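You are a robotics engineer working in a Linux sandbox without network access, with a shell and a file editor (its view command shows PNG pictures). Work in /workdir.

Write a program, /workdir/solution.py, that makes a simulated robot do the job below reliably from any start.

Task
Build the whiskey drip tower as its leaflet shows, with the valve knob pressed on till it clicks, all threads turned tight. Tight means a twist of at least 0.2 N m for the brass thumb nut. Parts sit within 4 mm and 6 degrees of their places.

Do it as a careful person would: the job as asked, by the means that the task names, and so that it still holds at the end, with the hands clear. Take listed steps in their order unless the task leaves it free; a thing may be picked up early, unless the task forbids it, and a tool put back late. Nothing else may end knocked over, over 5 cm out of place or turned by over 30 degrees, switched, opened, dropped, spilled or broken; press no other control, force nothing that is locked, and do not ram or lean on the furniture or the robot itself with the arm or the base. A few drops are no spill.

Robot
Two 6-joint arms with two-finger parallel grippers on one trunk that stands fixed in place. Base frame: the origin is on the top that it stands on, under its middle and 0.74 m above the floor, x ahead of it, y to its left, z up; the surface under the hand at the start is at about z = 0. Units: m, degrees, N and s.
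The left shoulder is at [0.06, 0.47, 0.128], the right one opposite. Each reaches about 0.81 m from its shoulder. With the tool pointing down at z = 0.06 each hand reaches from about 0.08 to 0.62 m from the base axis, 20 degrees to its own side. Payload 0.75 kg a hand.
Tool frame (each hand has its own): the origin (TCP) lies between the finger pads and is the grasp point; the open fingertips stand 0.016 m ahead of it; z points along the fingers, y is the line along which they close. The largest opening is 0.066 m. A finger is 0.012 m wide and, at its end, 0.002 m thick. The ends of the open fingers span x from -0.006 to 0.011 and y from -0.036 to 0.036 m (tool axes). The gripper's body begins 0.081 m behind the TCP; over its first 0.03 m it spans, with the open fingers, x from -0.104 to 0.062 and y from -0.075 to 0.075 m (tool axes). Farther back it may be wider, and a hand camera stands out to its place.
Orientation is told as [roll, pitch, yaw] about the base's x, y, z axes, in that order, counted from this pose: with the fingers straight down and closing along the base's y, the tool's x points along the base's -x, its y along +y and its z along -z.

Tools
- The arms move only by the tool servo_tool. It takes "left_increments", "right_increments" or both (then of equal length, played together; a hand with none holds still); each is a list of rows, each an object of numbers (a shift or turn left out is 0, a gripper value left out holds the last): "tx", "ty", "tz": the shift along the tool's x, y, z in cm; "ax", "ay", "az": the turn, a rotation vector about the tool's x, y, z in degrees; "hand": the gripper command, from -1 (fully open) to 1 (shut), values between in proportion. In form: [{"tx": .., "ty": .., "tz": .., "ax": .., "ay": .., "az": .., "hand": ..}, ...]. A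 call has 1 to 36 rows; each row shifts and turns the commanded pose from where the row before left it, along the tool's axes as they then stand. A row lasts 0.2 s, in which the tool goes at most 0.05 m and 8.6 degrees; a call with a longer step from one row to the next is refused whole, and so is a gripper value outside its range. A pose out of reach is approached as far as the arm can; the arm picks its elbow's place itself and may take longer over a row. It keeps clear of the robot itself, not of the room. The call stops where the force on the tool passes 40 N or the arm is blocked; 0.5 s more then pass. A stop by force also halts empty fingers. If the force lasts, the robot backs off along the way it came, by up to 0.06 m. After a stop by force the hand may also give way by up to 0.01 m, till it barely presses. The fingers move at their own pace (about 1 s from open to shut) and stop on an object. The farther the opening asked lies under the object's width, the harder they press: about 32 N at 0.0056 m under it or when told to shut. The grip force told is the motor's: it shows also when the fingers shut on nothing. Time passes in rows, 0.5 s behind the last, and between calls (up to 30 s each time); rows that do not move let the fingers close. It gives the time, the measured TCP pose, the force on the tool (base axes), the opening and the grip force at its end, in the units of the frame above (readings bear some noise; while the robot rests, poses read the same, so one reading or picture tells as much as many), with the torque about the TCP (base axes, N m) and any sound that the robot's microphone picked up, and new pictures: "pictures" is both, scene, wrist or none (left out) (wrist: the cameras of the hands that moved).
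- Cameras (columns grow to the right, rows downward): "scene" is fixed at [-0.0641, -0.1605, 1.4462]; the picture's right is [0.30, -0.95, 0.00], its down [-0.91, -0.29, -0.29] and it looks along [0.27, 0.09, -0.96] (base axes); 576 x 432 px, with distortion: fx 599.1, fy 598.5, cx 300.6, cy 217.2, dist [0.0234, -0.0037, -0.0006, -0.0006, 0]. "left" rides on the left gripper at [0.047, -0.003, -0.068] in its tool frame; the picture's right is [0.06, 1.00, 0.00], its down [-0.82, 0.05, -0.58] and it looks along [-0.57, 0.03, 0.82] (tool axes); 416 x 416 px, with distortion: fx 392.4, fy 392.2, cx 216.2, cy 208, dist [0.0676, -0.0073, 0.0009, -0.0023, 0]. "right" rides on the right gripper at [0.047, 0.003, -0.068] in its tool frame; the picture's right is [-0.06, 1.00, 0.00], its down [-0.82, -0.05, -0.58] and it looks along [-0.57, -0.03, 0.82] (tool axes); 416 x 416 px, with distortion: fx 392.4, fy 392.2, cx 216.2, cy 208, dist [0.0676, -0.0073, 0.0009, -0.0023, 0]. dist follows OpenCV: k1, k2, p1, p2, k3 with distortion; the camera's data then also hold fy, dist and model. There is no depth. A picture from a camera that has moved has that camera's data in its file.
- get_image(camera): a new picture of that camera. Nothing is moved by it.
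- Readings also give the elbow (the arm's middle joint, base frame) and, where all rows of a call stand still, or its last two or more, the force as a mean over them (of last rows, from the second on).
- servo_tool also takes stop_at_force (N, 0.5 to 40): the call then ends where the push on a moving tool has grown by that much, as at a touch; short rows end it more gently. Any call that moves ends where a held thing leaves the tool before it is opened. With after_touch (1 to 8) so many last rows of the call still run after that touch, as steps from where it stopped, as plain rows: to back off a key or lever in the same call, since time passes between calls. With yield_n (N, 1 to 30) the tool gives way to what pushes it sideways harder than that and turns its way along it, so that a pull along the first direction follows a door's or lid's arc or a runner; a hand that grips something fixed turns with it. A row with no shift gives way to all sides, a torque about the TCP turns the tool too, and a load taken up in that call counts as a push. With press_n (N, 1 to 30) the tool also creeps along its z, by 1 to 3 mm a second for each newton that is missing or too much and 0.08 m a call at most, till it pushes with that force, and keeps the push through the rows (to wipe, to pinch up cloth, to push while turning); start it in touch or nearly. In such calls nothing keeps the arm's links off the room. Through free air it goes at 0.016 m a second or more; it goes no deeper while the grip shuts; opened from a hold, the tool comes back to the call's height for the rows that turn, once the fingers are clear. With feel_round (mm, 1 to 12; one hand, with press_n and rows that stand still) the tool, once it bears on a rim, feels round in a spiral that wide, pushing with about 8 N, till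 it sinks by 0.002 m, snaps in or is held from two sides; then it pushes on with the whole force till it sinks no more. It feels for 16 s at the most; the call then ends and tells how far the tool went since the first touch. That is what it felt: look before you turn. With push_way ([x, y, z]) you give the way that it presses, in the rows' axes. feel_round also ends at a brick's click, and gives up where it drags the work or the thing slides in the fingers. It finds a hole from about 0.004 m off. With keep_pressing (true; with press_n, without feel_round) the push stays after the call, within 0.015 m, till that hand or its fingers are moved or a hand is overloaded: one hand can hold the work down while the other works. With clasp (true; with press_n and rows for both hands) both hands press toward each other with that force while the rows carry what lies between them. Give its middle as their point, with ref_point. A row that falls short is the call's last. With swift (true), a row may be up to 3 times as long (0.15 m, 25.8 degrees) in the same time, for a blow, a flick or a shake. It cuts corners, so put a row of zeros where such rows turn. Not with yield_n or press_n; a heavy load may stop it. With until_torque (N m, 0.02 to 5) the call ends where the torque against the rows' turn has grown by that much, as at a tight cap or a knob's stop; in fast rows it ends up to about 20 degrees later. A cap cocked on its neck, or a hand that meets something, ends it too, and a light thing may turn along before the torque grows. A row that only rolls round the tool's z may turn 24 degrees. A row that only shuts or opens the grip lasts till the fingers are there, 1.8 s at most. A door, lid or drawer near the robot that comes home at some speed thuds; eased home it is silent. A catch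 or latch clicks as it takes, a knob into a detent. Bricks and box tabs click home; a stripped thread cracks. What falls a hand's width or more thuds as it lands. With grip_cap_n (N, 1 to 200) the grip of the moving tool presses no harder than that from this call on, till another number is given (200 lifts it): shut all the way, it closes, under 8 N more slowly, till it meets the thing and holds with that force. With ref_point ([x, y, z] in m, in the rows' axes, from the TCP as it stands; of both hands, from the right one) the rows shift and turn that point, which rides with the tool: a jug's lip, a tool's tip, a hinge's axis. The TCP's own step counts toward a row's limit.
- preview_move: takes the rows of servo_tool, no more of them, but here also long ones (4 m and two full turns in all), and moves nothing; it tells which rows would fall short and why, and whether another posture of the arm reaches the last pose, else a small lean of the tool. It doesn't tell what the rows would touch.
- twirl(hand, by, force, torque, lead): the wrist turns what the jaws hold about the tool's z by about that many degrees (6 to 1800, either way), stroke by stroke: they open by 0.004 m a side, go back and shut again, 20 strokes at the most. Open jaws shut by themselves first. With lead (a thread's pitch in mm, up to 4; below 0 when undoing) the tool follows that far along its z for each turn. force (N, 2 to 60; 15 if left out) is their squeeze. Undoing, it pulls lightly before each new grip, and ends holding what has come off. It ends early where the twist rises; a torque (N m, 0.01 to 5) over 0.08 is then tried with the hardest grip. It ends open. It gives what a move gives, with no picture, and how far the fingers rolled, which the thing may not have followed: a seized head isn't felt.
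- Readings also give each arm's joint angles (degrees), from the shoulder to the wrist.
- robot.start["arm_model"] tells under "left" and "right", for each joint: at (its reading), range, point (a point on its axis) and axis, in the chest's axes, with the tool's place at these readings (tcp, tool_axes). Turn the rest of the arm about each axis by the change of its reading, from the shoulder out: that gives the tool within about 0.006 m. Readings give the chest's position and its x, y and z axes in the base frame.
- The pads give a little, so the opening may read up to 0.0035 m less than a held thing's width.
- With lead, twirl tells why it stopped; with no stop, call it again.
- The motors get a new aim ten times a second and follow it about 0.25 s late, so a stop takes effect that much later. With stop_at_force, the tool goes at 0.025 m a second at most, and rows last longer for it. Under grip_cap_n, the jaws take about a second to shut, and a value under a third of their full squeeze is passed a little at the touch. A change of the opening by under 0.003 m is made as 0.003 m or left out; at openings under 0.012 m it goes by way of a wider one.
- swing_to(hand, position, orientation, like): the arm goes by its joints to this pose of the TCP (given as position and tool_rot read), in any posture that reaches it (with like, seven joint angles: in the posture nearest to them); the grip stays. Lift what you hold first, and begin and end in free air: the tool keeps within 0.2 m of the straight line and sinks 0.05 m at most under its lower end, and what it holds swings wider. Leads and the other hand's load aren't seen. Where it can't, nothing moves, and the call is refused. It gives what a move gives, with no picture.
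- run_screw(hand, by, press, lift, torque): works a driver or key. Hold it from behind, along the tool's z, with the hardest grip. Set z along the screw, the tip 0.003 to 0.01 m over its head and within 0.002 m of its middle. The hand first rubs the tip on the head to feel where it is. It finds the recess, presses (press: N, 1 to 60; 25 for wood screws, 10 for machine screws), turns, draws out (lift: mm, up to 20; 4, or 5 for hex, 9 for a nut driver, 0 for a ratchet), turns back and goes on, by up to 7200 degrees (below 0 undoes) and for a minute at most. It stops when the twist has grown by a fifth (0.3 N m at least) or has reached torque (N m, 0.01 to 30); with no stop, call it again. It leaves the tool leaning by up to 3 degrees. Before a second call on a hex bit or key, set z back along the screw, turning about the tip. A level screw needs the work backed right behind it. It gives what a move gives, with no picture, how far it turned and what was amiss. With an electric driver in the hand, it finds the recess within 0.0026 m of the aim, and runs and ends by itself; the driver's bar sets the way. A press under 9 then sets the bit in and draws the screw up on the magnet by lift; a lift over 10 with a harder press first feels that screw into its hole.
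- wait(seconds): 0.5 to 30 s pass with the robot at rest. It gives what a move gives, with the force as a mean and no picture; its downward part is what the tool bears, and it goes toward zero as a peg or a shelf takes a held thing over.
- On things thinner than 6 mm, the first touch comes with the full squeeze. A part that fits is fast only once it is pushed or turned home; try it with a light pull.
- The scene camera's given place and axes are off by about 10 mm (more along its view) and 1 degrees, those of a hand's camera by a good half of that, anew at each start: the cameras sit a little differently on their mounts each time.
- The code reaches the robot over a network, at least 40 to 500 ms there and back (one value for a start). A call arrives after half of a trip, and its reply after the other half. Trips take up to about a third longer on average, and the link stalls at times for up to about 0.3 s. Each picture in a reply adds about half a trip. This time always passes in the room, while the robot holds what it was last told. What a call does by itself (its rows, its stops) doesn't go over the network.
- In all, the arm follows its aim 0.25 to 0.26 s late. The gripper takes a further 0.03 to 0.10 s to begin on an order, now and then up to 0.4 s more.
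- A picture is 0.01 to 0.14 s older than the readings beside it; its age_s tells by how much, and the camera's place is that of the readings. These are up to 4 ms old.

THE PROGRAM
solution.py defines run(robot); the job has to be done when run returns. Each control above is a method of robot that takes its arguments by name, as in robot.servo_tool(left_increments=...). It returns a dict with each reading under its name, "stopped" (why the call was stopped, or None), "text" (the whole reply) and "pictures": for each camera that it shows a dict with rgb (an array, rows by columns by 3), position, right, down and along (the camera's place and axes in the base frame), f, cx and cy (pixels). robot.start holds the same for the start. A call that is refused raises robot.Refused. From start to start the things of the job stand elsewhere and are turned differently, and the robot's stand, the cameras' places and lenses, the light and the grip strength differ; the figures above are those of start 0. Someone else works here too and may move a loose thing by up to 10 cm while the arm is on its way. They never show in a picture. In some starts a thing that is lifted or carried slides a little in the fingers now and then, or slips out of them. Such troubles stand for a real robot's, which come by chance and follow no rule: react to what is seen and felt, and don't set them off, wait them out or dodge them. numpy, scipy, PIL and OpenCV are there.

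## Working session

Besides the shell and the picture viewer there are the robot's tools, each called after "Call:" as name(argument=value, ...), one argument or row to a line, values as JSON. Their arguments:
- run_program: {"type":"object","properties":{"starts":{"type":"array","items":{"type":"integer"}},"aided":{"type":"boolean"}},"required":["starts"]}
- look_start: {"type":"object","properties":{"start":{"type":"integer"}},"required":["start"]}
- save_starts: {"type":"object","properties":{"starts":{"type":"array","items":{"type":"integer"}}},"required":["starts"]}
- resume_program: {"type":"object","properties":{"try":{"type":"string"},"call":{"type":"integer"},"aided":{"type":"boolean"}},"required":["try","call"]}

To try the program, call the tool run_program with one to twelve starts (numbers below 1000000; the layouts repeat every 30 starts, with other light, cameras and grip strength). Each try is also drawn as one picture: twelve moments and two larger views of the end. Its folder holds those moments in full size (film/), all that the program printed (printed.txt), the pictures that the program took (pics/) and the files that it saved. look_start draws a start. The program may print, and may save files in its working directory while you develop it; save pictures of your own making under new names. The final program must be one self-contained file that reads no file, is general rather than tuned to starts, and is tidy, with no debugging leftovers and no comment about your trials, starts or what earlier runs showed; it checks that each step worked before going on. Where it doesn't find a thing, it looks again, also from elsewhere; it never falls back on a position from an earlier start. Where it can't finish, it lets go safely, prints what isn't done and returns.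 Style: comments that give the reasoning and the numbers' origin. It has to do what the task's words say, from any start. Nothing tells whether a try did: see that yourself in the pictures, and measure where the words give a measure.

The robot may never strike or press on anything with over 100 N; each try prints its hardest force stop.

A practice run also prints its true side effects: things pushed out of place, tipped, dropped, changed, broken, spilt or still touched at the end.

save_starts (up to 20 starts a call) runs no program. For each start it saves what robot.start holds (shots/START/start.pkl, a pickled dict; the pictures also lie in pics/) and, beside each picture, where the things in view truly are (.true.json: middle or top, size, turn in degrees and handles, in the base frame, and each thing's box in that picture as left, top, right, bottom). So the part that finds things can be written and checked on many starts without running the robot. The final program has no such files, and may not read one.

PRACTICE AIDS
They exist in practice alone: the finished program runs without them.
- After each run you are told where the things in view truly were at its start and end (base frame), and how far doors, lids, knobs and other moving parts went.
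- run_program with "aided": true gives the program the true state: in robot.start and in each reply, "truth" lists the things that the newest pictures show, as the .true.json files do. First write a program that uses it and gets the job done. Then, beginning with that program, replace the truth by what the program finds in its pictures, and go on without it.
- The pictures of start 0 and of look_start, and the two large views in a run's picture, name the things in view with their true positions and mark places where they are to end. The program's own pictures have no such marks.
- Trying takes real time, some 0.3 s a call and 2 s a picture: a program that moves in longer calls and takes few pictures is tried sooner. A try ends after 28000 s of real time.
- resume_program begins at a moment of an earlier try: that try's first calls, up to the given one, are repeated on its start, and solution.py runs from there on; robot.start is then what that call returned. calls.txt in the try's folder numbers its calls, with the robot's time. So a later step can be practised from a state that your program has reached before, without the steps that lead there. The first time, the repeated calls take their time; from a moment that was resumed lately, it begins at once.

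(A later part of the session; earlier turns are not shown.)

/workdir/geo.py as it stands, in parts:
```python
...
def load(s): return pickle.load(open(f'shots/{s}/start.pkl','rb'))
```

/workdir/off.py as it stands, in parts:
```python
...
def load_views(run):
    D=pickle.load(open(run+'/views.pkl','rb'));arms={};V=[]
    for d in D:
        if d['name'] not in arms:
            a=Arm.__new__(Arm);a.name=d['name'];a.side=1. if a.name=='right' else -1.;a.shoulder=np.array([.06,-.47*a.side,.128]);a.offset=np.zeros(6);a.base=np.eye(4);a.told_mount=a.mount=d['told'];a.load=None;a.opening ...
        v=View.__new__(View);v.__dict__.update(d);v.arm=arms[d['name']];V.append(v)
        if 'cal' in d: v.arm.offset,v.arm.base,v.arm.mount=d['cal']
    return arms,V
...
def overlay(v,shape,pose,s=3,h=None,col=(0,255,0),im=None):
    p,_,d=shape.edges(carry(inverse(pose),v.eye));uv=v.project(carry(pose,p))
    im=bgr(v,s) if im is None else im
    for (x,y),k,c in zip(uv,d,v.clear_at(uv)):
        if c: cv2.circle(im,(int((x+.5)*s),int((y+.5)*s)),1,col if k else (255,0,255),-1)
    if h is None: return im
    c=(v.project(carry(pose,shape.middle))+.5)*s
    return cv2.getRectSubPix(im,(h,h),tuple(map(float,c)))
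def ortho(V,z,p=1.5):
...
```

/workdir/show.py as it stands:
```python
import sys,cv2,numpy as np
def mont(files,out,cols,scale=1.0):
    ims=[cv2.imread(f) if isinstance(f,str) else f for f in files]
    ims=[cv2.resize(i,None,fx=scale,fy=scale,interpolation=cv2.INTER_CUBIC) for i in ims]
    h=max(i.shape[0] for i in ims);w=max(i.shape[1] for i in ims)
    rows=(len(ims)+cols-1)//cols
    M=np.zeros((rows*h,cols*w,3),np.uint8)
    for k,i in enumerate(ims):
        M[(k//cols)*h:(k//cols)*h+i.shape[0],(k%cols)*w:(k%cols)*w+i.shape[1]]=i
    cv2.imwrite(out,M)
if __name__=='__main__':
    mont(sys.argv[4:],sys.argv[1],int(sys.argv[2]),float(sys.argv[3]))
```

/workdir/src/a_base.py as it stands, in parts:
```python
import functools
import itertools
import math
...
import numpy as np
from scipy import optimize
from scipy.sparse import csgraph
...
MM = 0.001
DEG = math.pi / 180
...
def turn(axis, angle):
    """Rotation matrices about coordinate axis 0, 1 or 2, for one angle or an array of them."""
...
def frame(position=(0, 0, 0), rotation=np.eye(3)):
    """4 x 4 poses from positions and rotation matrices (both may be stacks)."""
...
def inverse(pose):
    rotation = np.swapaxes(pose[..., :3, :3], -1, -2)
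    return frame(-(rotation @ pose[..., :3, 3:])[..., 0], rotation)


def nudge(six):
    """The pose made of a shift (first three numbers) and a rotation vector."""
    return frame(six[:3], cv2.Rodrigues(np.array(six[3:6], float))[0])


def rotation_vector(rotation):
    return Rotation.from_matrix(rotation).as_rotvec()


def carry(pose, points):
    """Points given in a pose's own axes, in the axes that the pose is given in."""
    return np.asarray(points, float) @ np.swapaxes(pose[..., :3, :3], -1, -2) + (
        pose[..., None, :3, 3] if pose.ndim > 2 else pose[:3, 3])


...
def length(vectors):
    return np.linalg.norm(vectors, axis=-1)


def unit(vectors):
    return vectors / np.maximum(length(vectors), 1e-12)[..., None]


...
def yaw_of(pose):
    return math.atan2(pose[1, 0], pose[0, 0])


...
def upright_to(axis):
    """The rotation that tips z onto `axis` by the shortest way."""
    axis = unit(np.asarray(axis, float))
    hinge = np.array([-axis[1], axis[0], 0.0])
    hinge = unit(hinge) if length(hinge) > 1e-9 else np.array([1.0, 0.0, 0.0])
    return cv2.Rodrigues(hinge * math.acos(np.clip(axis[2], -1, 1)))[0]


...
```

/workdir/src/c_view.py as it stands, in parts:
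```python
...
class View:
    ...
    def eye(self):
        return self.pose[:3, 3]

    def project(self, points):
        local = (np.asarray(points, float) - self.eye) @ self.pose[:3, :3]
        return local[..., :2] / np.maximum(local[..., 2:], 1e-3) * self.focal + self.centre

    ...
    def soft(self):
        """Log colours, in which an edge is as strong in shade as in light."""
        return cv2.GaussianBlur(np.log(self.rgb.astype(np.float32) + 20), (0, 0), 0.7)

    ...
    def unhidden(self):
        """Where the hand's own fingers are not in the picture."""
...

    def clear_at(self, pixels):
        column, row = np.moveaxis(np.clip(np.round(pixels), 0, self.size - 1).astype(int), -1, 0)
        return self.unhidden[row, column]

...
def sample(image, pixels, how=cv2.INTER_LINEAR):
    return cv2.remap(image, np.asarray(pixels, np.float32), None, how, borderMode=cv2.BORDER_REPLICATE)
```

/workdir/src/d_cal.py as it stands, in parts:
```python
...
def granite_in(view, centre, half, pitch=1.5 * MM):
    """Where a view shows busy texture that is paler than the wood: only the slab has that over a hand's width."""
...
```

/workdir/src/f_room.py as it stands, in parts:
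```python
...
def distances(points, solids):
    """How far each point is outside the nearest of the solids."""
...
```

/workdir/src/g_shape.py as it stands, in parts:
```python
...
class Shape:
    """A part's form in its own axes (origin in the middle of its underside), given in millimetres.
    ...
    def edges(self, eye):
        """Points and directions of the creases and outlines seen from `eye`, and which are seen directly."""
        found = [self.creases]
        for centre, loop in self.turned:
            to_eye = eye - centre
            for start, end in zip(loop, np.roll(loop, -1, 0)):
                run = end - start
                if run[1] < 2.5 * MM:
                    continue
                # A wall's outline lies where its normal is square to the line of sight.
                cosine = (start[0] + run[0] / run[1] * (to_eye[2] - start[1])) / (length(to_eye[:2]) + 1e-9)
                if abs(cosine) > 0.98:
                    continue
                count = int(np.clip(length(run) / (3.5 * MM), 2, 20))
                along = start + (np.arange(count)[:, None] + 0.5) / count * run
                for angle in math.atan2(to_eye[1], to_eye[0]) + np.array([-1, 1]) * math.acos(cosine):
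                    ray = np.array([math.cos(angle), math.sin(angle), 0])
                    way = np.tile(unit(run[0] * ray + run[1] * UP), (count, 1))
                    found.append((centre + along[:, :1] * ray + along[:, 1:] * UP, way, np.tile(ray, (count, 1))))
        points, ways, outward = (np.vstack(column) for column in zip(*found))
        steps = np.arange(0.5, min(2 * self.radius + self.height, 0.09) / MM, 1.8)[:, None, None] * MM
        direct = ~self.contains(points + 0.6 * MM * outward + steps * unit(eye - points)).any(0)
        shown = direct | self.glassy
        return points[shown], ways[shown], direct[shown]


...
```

View /workdir/v/a.png

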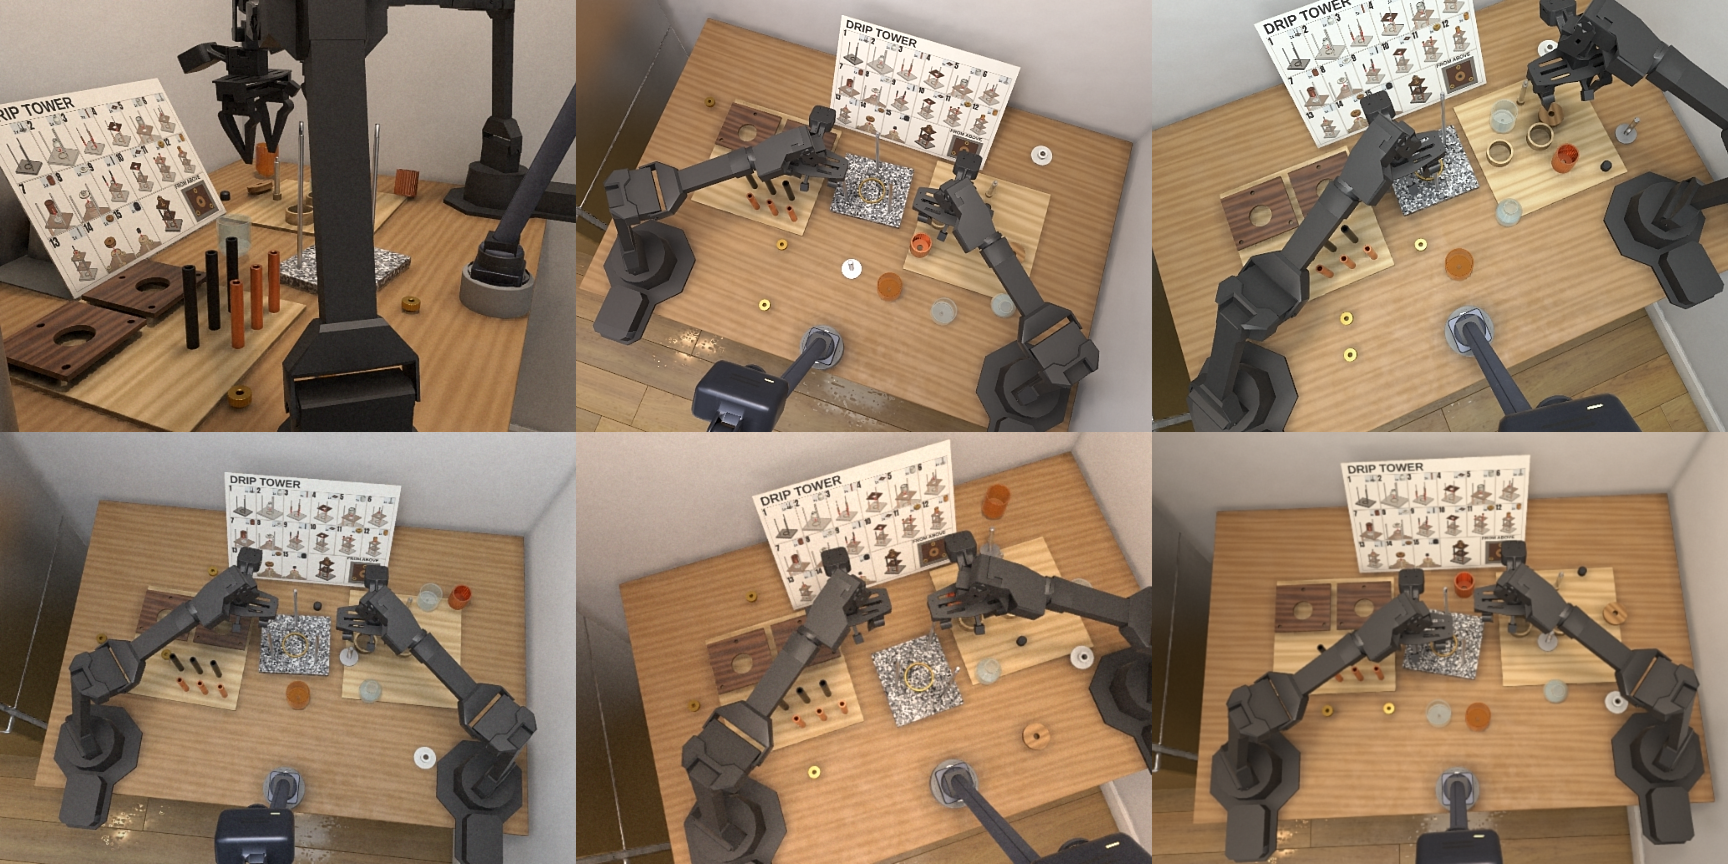

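```bash
cd /workdir; head -3 runs/015_start13/calls.txt; tail -3 runs/015_start13/calls.txt; cat > t6.py <<'EOF'
from off import *
ims=[]
for r in ('014_start6','014_start20'):
    arms,V=load_views('runs/'+r)
    W=[v for v in V if v.tag=='survey']
    ims.append(ortho(W,4,1.2)[60:720,40:1150])
mont(ims,'v/a.png',1)
EOF
python3 t6.py; cat shots/6/pics/000_scene.true.json | head -c 900
```

```text
1 2.0 s servo_tool
2 4.1 s servo_tool
3 7.4 s servo_tool
110 210.4 s get_image
111 211.9 s servo_tool
112 213.1 s wait
{"time_s": 0.0, "things": [{"name": "tower foot", "centre": [0.411, 0.016, 0.125], "size": [0.18, 0.16, 0.25], "yaw": -77.0, "tilt": 0, "foot_top_z": [0.0, 0.25], "box": [253, 130, 335, 230]}, {"name": "catch flask", "centre": [0.2, 0.033, 0.034], "size": [0.056, 0.056, 0.068], "yaw": 88.0, "tilt": 0, "foot_top_z": [0.0, 0.068], "box": [241, 250, 265, 276]}, {"name": "short copper spacer", "centre": [0.269, 0.194, 0.052], "size": [0.016, 0.016, 0.088], "yaw": -90.0, "tilt": 0, "foot_top_z": [0.008, 0.096], "box": [199, 200, 211, 218]}, {"name": "long black spacer", "centre": [0.319, 0.219, 0.062], "size": [0.016, 0.016, 0.108], "yaw": -90.0, "tilt": 0, "foot_top_z": [0.008, 0.116], "box": [198, 175, 211, 198]}, {"name": "short copper spacer", "centre": [0.269, 0.244, 0.052], "size": [0.016, 0.016, 0.088], "yaw": -90.0, "tilt": 0, "foot_top_z": [0.008, 0.096], "box": [180, 191, 194, 211]}
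```

View /workdir/v/a.png

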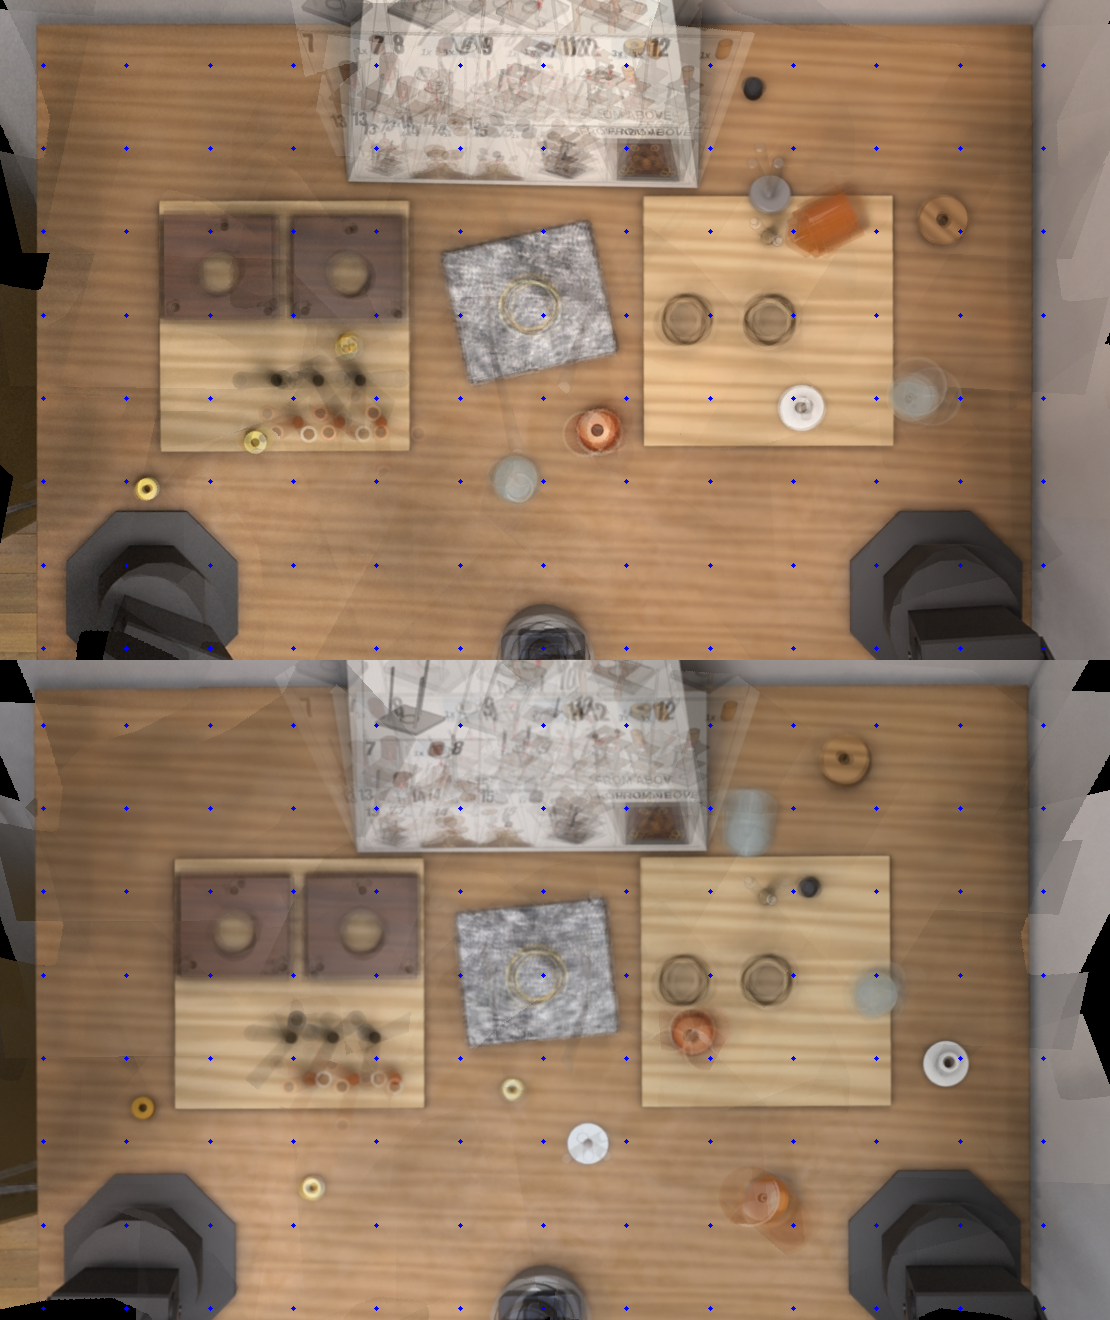

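```bash
cd /workdir; cat > src/i_fit.py <<'EOF'


# ---------------------------------------------------------------- fitting shapes to pictures

EDGE_FLOOR = 0.05   # change of log colour over a pixel; grain and wood texture stay about at this


class Guess:
    """A shape about where it is thought to be, for `fit` to improve.

    It may be off by `shift` along `axes` and by `twist` about them (one number or three each). `hiding` are
    solids that may stand before it, and `focus` (a point and a radius) picks out the piece that matters.
    """

    def __init__(self, shape, pose, shift, twist, axes=np.eye(3), hiding=(), focus=None):
        self.shape, self.pose, self.hiding, self.focus = shape, pose, hiding, focus
        self.pivot = shape.middle if focus is None else carry(inverse(pose), focus[0])
        self.firmness = linalg.block_diag(*(axes / np.square(size) @ axes.T for size in (shift, twist)))
        self.score = 0.0    # from 0 to 1, how much of its edges was found

    def profiles(self, view, reach):
        """For each edge point in a view: the contrast across it out to `reach` pixels, how it moves with the pose,
        and its weight."""
        points, ways, direct = self.shape.edges(carry(inverse(self.pose), view.eye))
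        points, ways = carry(self.pose, points), ways @ self.pose[:3, :3].T
        pixels = view.project(points)
        keep = view.clear_at(pixels) & ((points - view.eye) @ view.pose[:3, 2] > 0.03)
        if self.focus:
            keep &= length(points - self.focus[0]) < self.focus[1]
        if self.hiding and keep.any():
            sight = np.arange(2, 130, 4)[:, None, None] * MM * unit(view.eye - points[keep])
            keep[keep] = (distances(points[keep] + sight, self.hiding) > 0).all(0)
        points, ways, direct, pixels = points[keep], ways[keep], direct[keep], pixels[keep]
        if len(points) < 6:
            return None
        along = unit(view.project(points + MM * ways) - pixels)
        across = along[:, ::-1] * (1, -1)
        slope = ((view.project(points + 1e-4 * np.eye(3)[:, None]) - pixels) * across).sum(-1).T / 1e-4
        slope = np.c_[slope, np.cross(points - carry(self.pose, self.pivot), slope)]
        grid = pixels[:, None] + across[:, None] * np.arange(-reach - 0.5, reach + 1, 0.5)[:, None]
        strip = sum(sample(view.soft, grid + step * along[:, None]) for step in (-1.5, 0, 1.5)) / 3
        return length(strip[:, 2:] - strip[:, :-2]), slope, np.where(direct, 1.0, 0.4)


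def fit(guesses, views, blur=(3.0, 1.5, 0.8), slack=None):
    """Moves shapes until their edges lie on those in the pictures.

    `slack` tells for each view how far its camera may be off; what all shapes in a view are off by is then
    put down to the camera, so that their places relative to each other come out right.
    """
    views = [copy.copy(view.prepared()) for view in views]
    slack = np.full(len(views), 1e-5) if slack is None else np.maximum(slack, 1e-5)
    firmness = linalg.block_diag(*(guess.firmness for guess in guesses), np.diag(np.repeat(slack, 3) ** -2.0))
    moved, first_view = np.zeros(len(firmness)), 6 * len(guesses)
    for width in blur:
        reach = int(2.5 * width + 2)
        found = []
        for (i, guess), (j, view) in itertools.product(enumerate(guesses), enumerate(views)):
            profiles = guess.profiles(view, reach)
            if profiles:
                contrast, own, weight = profiles
                slope = np.zeros((len(own), len(moved)))
                slope[:, 6 * i:6 * i + 6] = own
                slope[:, first_view + 3 * j:first_view + 3 * j + 3] = -own[:, :3]
                found.append((contrast, slope, weight, np.full(len(own), i)))
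        if not found:
            return guesses
        contrast, slope, weight, owner = (np.concatenate(column) for column in zip(*found))
        offsets = np.arange(-reach, reach + 0.1, 0.5)
        # Each point shares one vote among the edges near it; a flat strip casts next to none.
        votes = contrast ** 2 / ((contrast ** 2).sum(1, keepdims=True) + 2 * EDGE_FLOOR ** 2 * reach ** 0.5)
        step = np.zeros(len(moved))
        for _ in range(6):
            miss = offsets - (slope @ step)[:, None]
            share = votes * np.exp(-0.5 * (miss / width) ** 2)
            trust = weight / (share.sum(1) + 0.1) / (4 * width ** 2)
            step += 1.5 * np.linalg.solve((slope.T * (trust * share.sum(1))) @ slope + firmness,
                                          slope.T @ (trust * (share * miss).sum(1)) - firmness @ (moved + step))
        moved += step
        for guess, own in zip(guesses, step[:first_view].reshape(-1, 6)):
            pivot = carry(guess.pose, guess.pivot)
            guess.pose = frame(pivot) @ nudge(own) @ frame(-pivot) @ guess.pose
        for view, shift in zip(views, step[first_view:].reshape(-1, 3)):
            view.pose = frame(shift) @ view.pose
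    on_edge = np.where(abs(offsets - (slope @ step)[:, None]) <= 1, contrast, 0).max(1)
    sharp = weight * np.clip(on_edge / EDGE_FLOOR - 0.5, 0, 1) * (on_edge / (contrast.max(1) + 1e-6)) ** 2
    for i, guess in enumerate(guesses):
        guess.score = float(sharp[owner == i].sum() / (weight[owner == i].sum() + 10))
    return guesses
EOF
python3 - <<'EOF'
import re
p='/workdir/src/a_base.py';s=open(p).read()
s=s.replace("import functools\n","import copy\nimport functools\n").replace("from scipy import optimize","from scipy import linalg, optimize")
open(p,'w').write(s)
p='/workdir/src/c_view.py';s=open(p).read()
s=s.replace('''    def clear_at(self, pixels):''','''    def prepared(self):
        """Works out what copies of this view can share."""
        return self if self.soft.size and self.unhidden.size else None

    def clear_at(self, pixels):''')
open(p,'w').write(s)
p='/workdir/src/g_shape.py';s=open(p).read()
s=s.replace("(3.5 * MM), 2, 20))","(3.5 * MM), 2, 70))")
open(p,'w').write(s)
EOF
cat > t6.py <<'EOF'
from off import *
import json
def truth(s): return json.load(open('shots/%d/pics/000_scene.true.json'%s))['things']
def find_foot(views,slab):
    pitch=1.5*MM;half=.2
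    hits=looks=0
    views=[v for v in views if v.clear_at(v.project(slab))]
    for v in views:
        g,s=granite_in(v,slab,half,pitch);hits=hits+g.astype(np.float32);looks=looks+s
    share=(hits/np.maximum(looks,1)).astype(np.float32)
    mask=cv2.morphologyEx((share>.5).astype(np.uint8),cv2.MORPH_CLOSE,np.ones((7,7)))
    mask=cv2.morphologyEx(mask,cv2.MORPH_OPEN,cv2.getStructuringElement(cv2.MORPH_ELLIPSE,(31,31)))
    c=max(cv2.findContours(mask,cv2.RETR_EXTERNAL,cv2.CHAIN_APPROX_NONE)[0],key=cv2.contourArea)
    mid,size,ang=cv2.minAreaRect(c)
    mid=slab[:2]-half+pitch*np.array(mid)
    print('rect',mid*1000,np.array(size)*1.5,ang,len(views))
    G=[]
    for k in range(4):
        pose=frame((*mid,0),turn(2,ang*DEG+k*math.pi/2))@frame((0,-5*MM,0))
        g=Guess(FOOT,pose,(5*MM,5*MM,.3*MM),(.1*DEG,.1*DEG,3*DEG));fit([g],views[::3],blur=(5,3,1.5));G.append(g)
    print([round(g.score,2) for g in G])
    g=max(G,key=lambda g:g.score);g=Guess(FOOT,g.pose,(2*MM,2*MM,.3*MM),(.3*DEG,.3*DEG,1*DEG));fit([g],views,blur=(1.5,.8))
    return g,share,views
if __name__=='__main__':
  ims=[]
  for r in ('013_start17','014_start6','014_start7','014_start20','014_start22','014_start26'):
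    arms,V=load_views('runs/'+r);slab=pickle.load(open('runs/'+r+'/extra.pkl','rb'))
    t=time.time();g,share,W=find_foot(V,slab);T=truth(int(r.split('start')[1]))[0]
    print(r,carry(g.pose,(0,5*MM,0))*1000,yaw_of(g.pose)/DEG,rotation_vector(upright_to(g.pose[:3,2]))/DEG,g.score,T['centre'],T['yaw'],time.time()-t)
    pickle.dump(g.pose,open('runs/'+r+'/foot.pkl','wb'))
    ims.append(overlay(W[3],FOOT,g.pose,2,600))
  mont(ims,'v/a.png',3)
EOF
python3 t6.py
```

```text
rect [438.87 -50.2 ] [179.54 160.27] 87.66268920898438 21
[0.49, 0.43, 0.75, 0.4]
013_start17 [439.78 -50.54  -0.64] -92.28342380882695 [0.02 0.08 0.  ] 0.7536083536105003 [0.434, -0.049, 0.125] -92.0 1.5638608932495117
rect [412.77  16.66] [161.29 180.14] 12.652557373046875 19
[0.41, 0.46, 0.39, 0.75]
014_start6 [413.49  16.54  -0.66] -77.41768642553231 [-0.03 -0.07  0.  ] 0.7701240101109844 [0.411, 0.016, 0.125] -77.0 1.5395786762237549
rect [365.75  11.69] [160.87 181.11] 3.301865816116333 19
[0.36, 0.41, 0.39, 0.77]
014_start7 [366.18  11.47  -0.94] -87.20507426851765 [-0.09 -0.02  0.  ] 0.7635831562348898 [0.369, 0.011, 0.125] -87.0 1.5459856986999512
rect [400.06   7.85] [159.42 179.4 ] 5.946863651275635 19
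[0.37, 0.45, 0.42, 0.76]
014_start20 [400.97   7.94  -0.85] -84.32144597391829 [-0.    0.05  0.  ] 0.7567111820080593 [0.401, 0.005, 0.125] -85.0 1.4631297588348389
rect [240.79  -3.94] [180.77 162.1 ] 1.432096242904663 20
[0.77, 0.4, 0.42, 0.36]
014_start22 [241.12  -3.97  -0.75] 1.4421436905299836 [-0.01 -0.05  0.  ] 0.7904805046332672 [0.244, -0.003, 0.125] 1.0 1.5655109882354736
rect [356.22  16.64] [180.88 161.1 ] 77.6609115600586 19
[0.4, 0.38, 0.75, 0.36]
014_start26 [356.67  16.73  -0.35] -102.04456761415979 [-0.04  0.01  0.  ] 0.7798479683894206 [0.355, 0.018, 0.125] -102.0 1.8519926071166992
```

View /workdir/v/a.png

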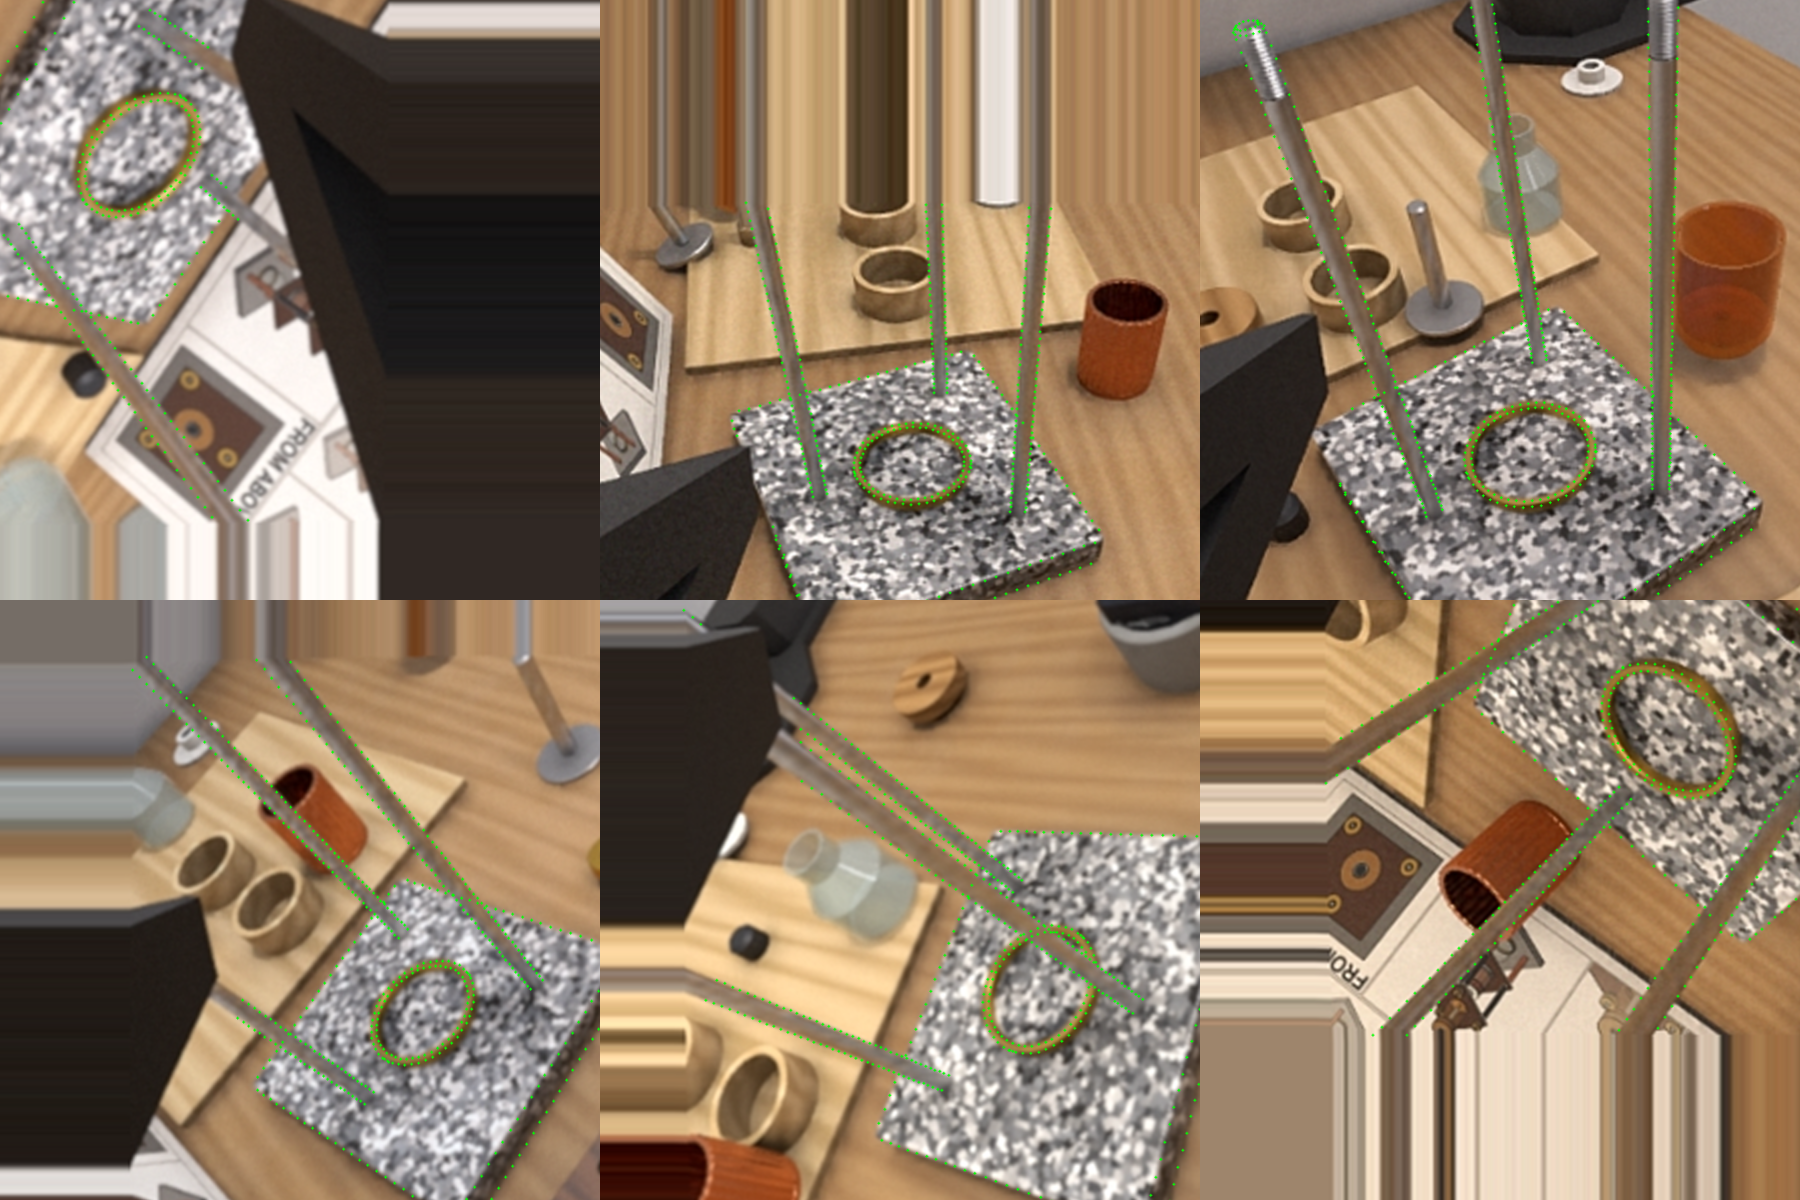

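```bash
cd /workdir; cat sec.py; cat > t7.py <<'EOF'
from off import *
arms,V=load_views('runs/014_start6')
def crops(V,p,h=40,n=8,s=5):
    p=np.array(p)*MM;out=[]
    W=[v for v in V if v.clear_at(v.project(p+np.array([[0,0,0],[.015,0,0],[-.015,0,0],[0,.015,0],[0,-.015,0]]))).all()]
    W.sort(key=lambda v:unit(v.eye-p)[2]);W=[W[i] for i in np.linspace(0,len(W)-1,n).astype(int)]
    for v in W:
        c=v.project(p);k=h*v.focal[0]/length(v.eye-p)*MM
        up=unit(v.project(p+.01*UP)-c);a=math.atan2(up[0],-up[1])
        M=cv2.getRotationMatrix2D(tuple(map(float,c)),a/DEG,110/k);M[:,2]+=110-c
        im=cv2.warpAffine(v.rgb[...,::-1],M,(220,220),flags=cv2.INTER_CUBIC);cv2.putText(im,'%.0f'%(math.asin(unit(v.eye-p)[2])/DEG),(3,14),0,.5,(0,0,255));out.append(im)
    return out
if __name__=='__main__':
  mont(crops(V,(395,-170,20))+crops(V,(495,-270,40),60)+crops(V,(672,-251,8),20)+crops(V,(191,476,8),20)+crops(V,(364,236,16),20),'v/a.png',8)
EOF
python3 t7.py
```

```text
exec(open('off.py').read())
A,V=load_views('runs/011_start1');TR=pickle.load(open('runs/011_start1/extra.pkl','rb'))
def base_of(name):
    vs=[v for v in V if v.tag==name];c=[np.array(t['centre']) for t in TR if t['name']==name];t=[t for t in TR if t['name']==name]
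    k=np.argmin([length(vs[0].project(x)-208) for x in c]);return vs,c[k]-[0,0,t[k]['size'][2]/2],t[k]['size']
def section(v,b,w,z0,z1,s=4,grid=True):
    d=(b-v.eye)*[1,1,0];d=unit(d);u=np.array([d[1],-d[0],0])
    x,z=np.meshgrid(np.arange(-w,w,1/s),np.arange(z1,z0,-1/s))
    im=sample(v.rgb,v.project(b+(x[...,None]*u+z[...,None]*UP)*MM),cv2.INTER_CUBIC)[...,::-1].copy()
    if grid:
        for zz in range(int(np.ceil(z0/10))*10,z1,10):
            cv2.putText(im,str(zz),(0,int((z1-zz)*s)+4),0,.4,(255,0,0),1)
            for xx in range(-int(w/10)*10,w,10): cv2.circle(im,(int((xx+w)*s),int((z1-zz)*s)),1,(255,0,0),-1)
    return im
if not __import__('os').path.exists('cal1.pkl'):
    calibrate([v for v in V if v.tag=='cal'],np.array([.36,-.059,.018]));pickle.dump({h:(a.offset,a.base,a.mount) for h,a in A.items()},open('cal1.pkl','wb'))
for h,x in pickle.load(open('cal1.pkl','rb')).items(): A[h].offset,A[h].base,A[h].mount=x;A[h].base=frame((.0033,0,0))@A[h].base
for v in V: v.place()
```

View /workdir/v/a.png

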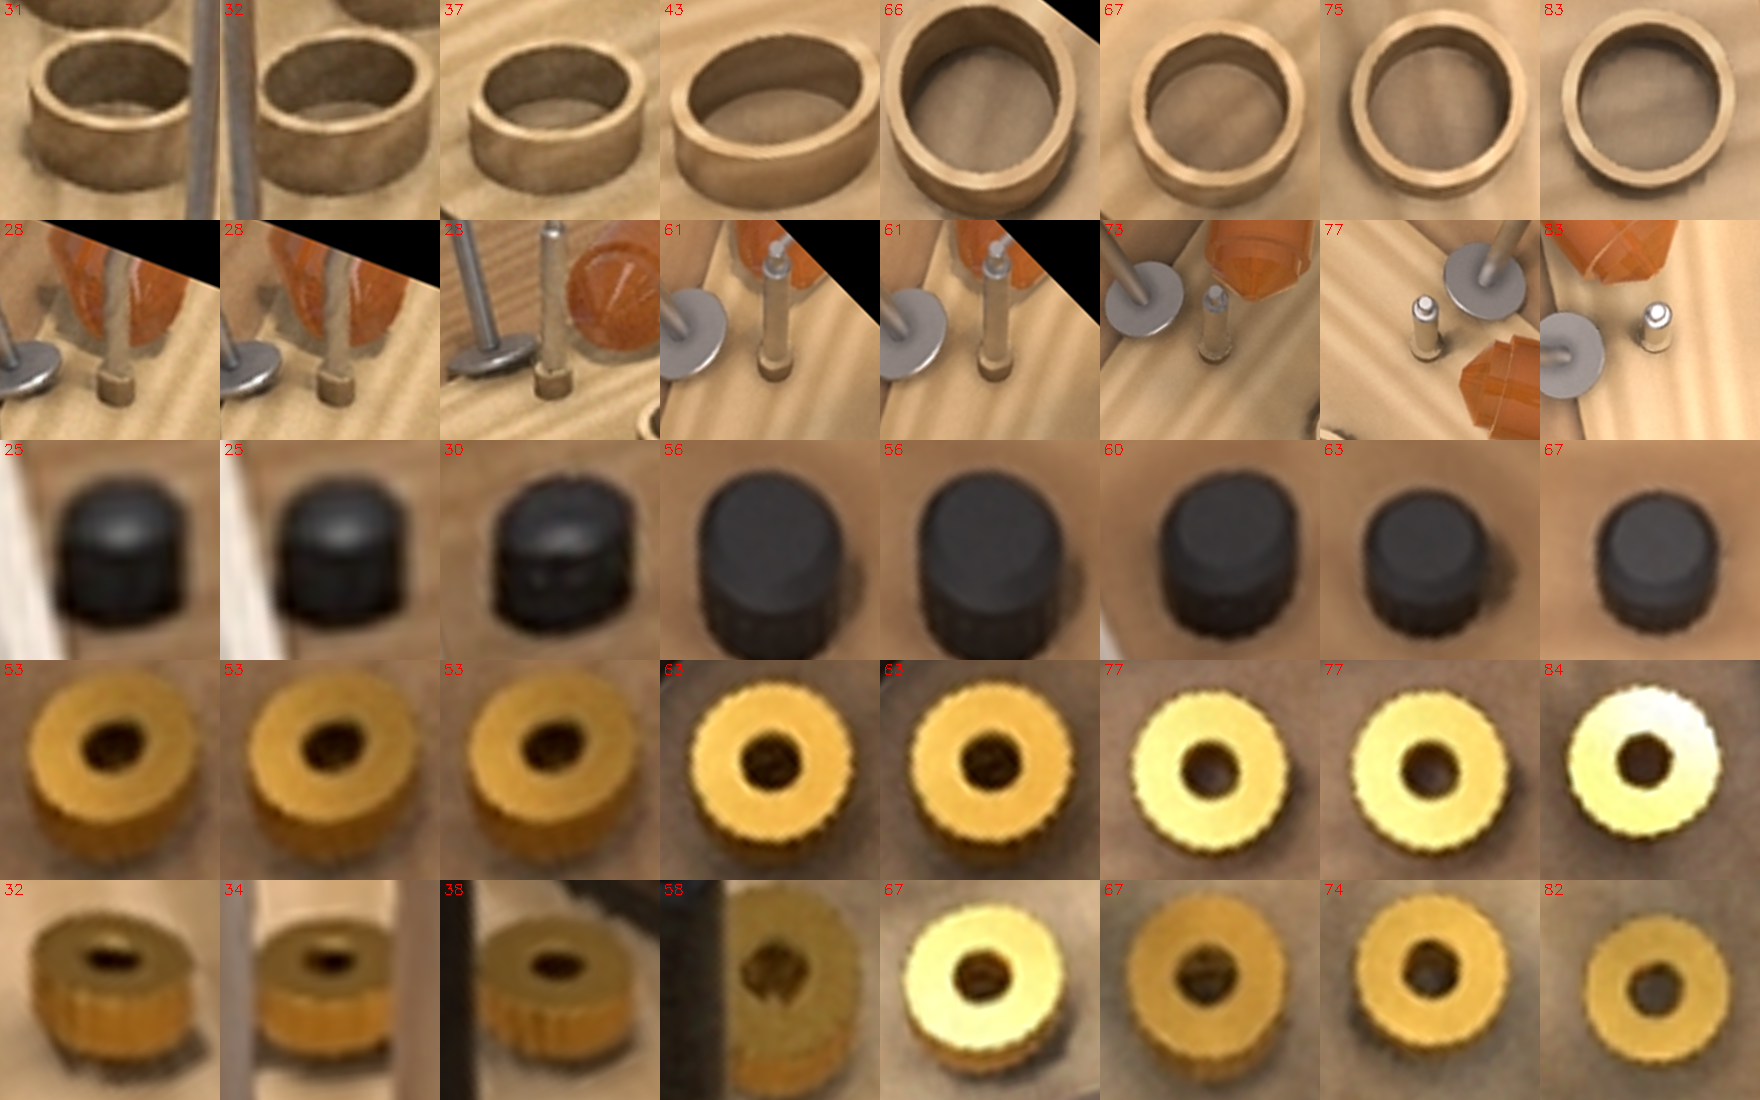

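```bash
cd /workdir; python3 - <<'EOF'
import json,glob,collections
S=collections.defaultdict(set);T=collections.defaultdict(list)
for f in glob.glob('shots/*/pics/*.true.json'):
    s=int(f.split('/')[1])
    for t in json.load(open(f))['things']:
        S[t['name']].add(tuple(t['size']))
        if t.get('tilt',0)>3 and s<30: T[t['name']].append((s,t['tilt']))
for k in S: print(k,sorted(S[k])[:3],sorted(set(T[k])))
EOF
cat > t8.py <<'EOF'
from off import *
arms,V=load_views('runs/014_start6')
def measure(V,make,p0,x0):
    W=[v for v in V if v.clear_at(v.project(np.array(x0)*MM)) and length(v.eye-np.array(x0)*MM)<.5]
    def f(x):
        sh=Shape('x',make(*x[3:]));g=Guess(sh,frame(x[:3]*MM),1,1);tot=w=0
        for v in W:
            p=g.profiles(v,1)
            if p: tot+=p[2]@np.sqrt(p[0][:,2]);w+=p[2].sum()
        return -tot/w
    x=np.r_[x0,p0].astype(float)
    for step in (1.5,.8,.4,.2):
        for it in range(2):
            for i in range(len(x)):
                c=[x+np.eye(len(x))[i]*step*k for k in (-2,-1,0,1,2)];x=min(c,key=f)
    print(len(W),x,f(x))
measure(V,lambda a,b,h:[(a,0),(b,0),(b,h),(a,h)],(24.5,29,24),(395,-171,8))
measure(V,lambda a,b,h:[(a,0),(b,0),(b,h),(a,h)],(4.5,13,15),(191,476,0))
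measure(V,lambda a,b,h:[(a,0),(b,0),(b,h),(a,h)],(4.5,13,15),(364,236,8))
measure(V,lambda a,b,h,k:[(0,0),(b,0),(b,k),(a,h),(0,h)],(9,11,18,14),(672,-251,0))
EOF
python3 t8.py
```

```text
tower foot [(0.18, 0.16, 0.25)] []
catch flask [(0.056, 0.056, 0.068)] [(0, 13), (26, 11)]
short copper spacer [(0.016, 0.016, 0.088)] []
long black spacer [(0.016, 0.016, 0.108)] []
walnut tower deck [(0.136, 0.123, 0.008)] []
clear spice jar [(0.058, 0.058, 0.07)] [(20, 42)]
stem filter [(0.05, 0.05, 0.078)] [(2, 15), (6, 19), (15, 15), (18, 11), (22, 17)]
spice basket [(0.05, 0.05, 0.056)] [(3, 14), (4, 10), (13, 13), (19, 16)]
drip spreader [(0.054, 0.054, 0.016)] [(2, 10), (10, 9), (14, 13), (22, 11), (28, 13)]
amber whiskey tank [(0.058, 0.058, 0.082)] [(6, 90)]
valve rod [(0.012, 0.012, 0.091)] []
tank lid [(0.058, 0.058, 0.019)] [(9, 14), (13, 14)]
brass thumb nut [(0.026, 0.026, 0.015)] []
11 [ 392.  -169.9    8.4   24.5   29.4   23.1] -0.5461769038742059
4 [191.9 474.9   2.8   4.7  12.8  11.2] -0.7428612656739293
10 [364.2 234.7   8.    4.5  12.6  14.6] -0.5753347402741743
4 [ 668.8 -251.9    0.3   10.4   10.8   16.6   14. ] -0.6011215929995106
```

```bash
cd /workdir; cat > t9.py <<'EOF'
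from off import *
arms,V=load_views('runs/014_start6')
ims=[]
for lean in (25,30,35,40):
    R=turn(1,lean*DEG);u,w=np.meshgrid(np.arange(260,-260,-1.3),np.arange(330,-20,-1.3))
    P=(np.array([556,22,0])+np.stack([0*u,u,w],-1)@R.T)*MM;acc=0;ww=0
    for v in V:
        uv=v.project(P);m=v.clear_at(uv)*1.;acc=acc+m[...,None]*sample(v.rgb,uv)[...,::-1];ww=ww+m
    ims.append((acc/(ww[...,None]+1e-9)).astype(np.uint8))
mont(ims,'v/a.png',2,1.5)
EOF
python3 t9.py
```

```text
(no output)
```

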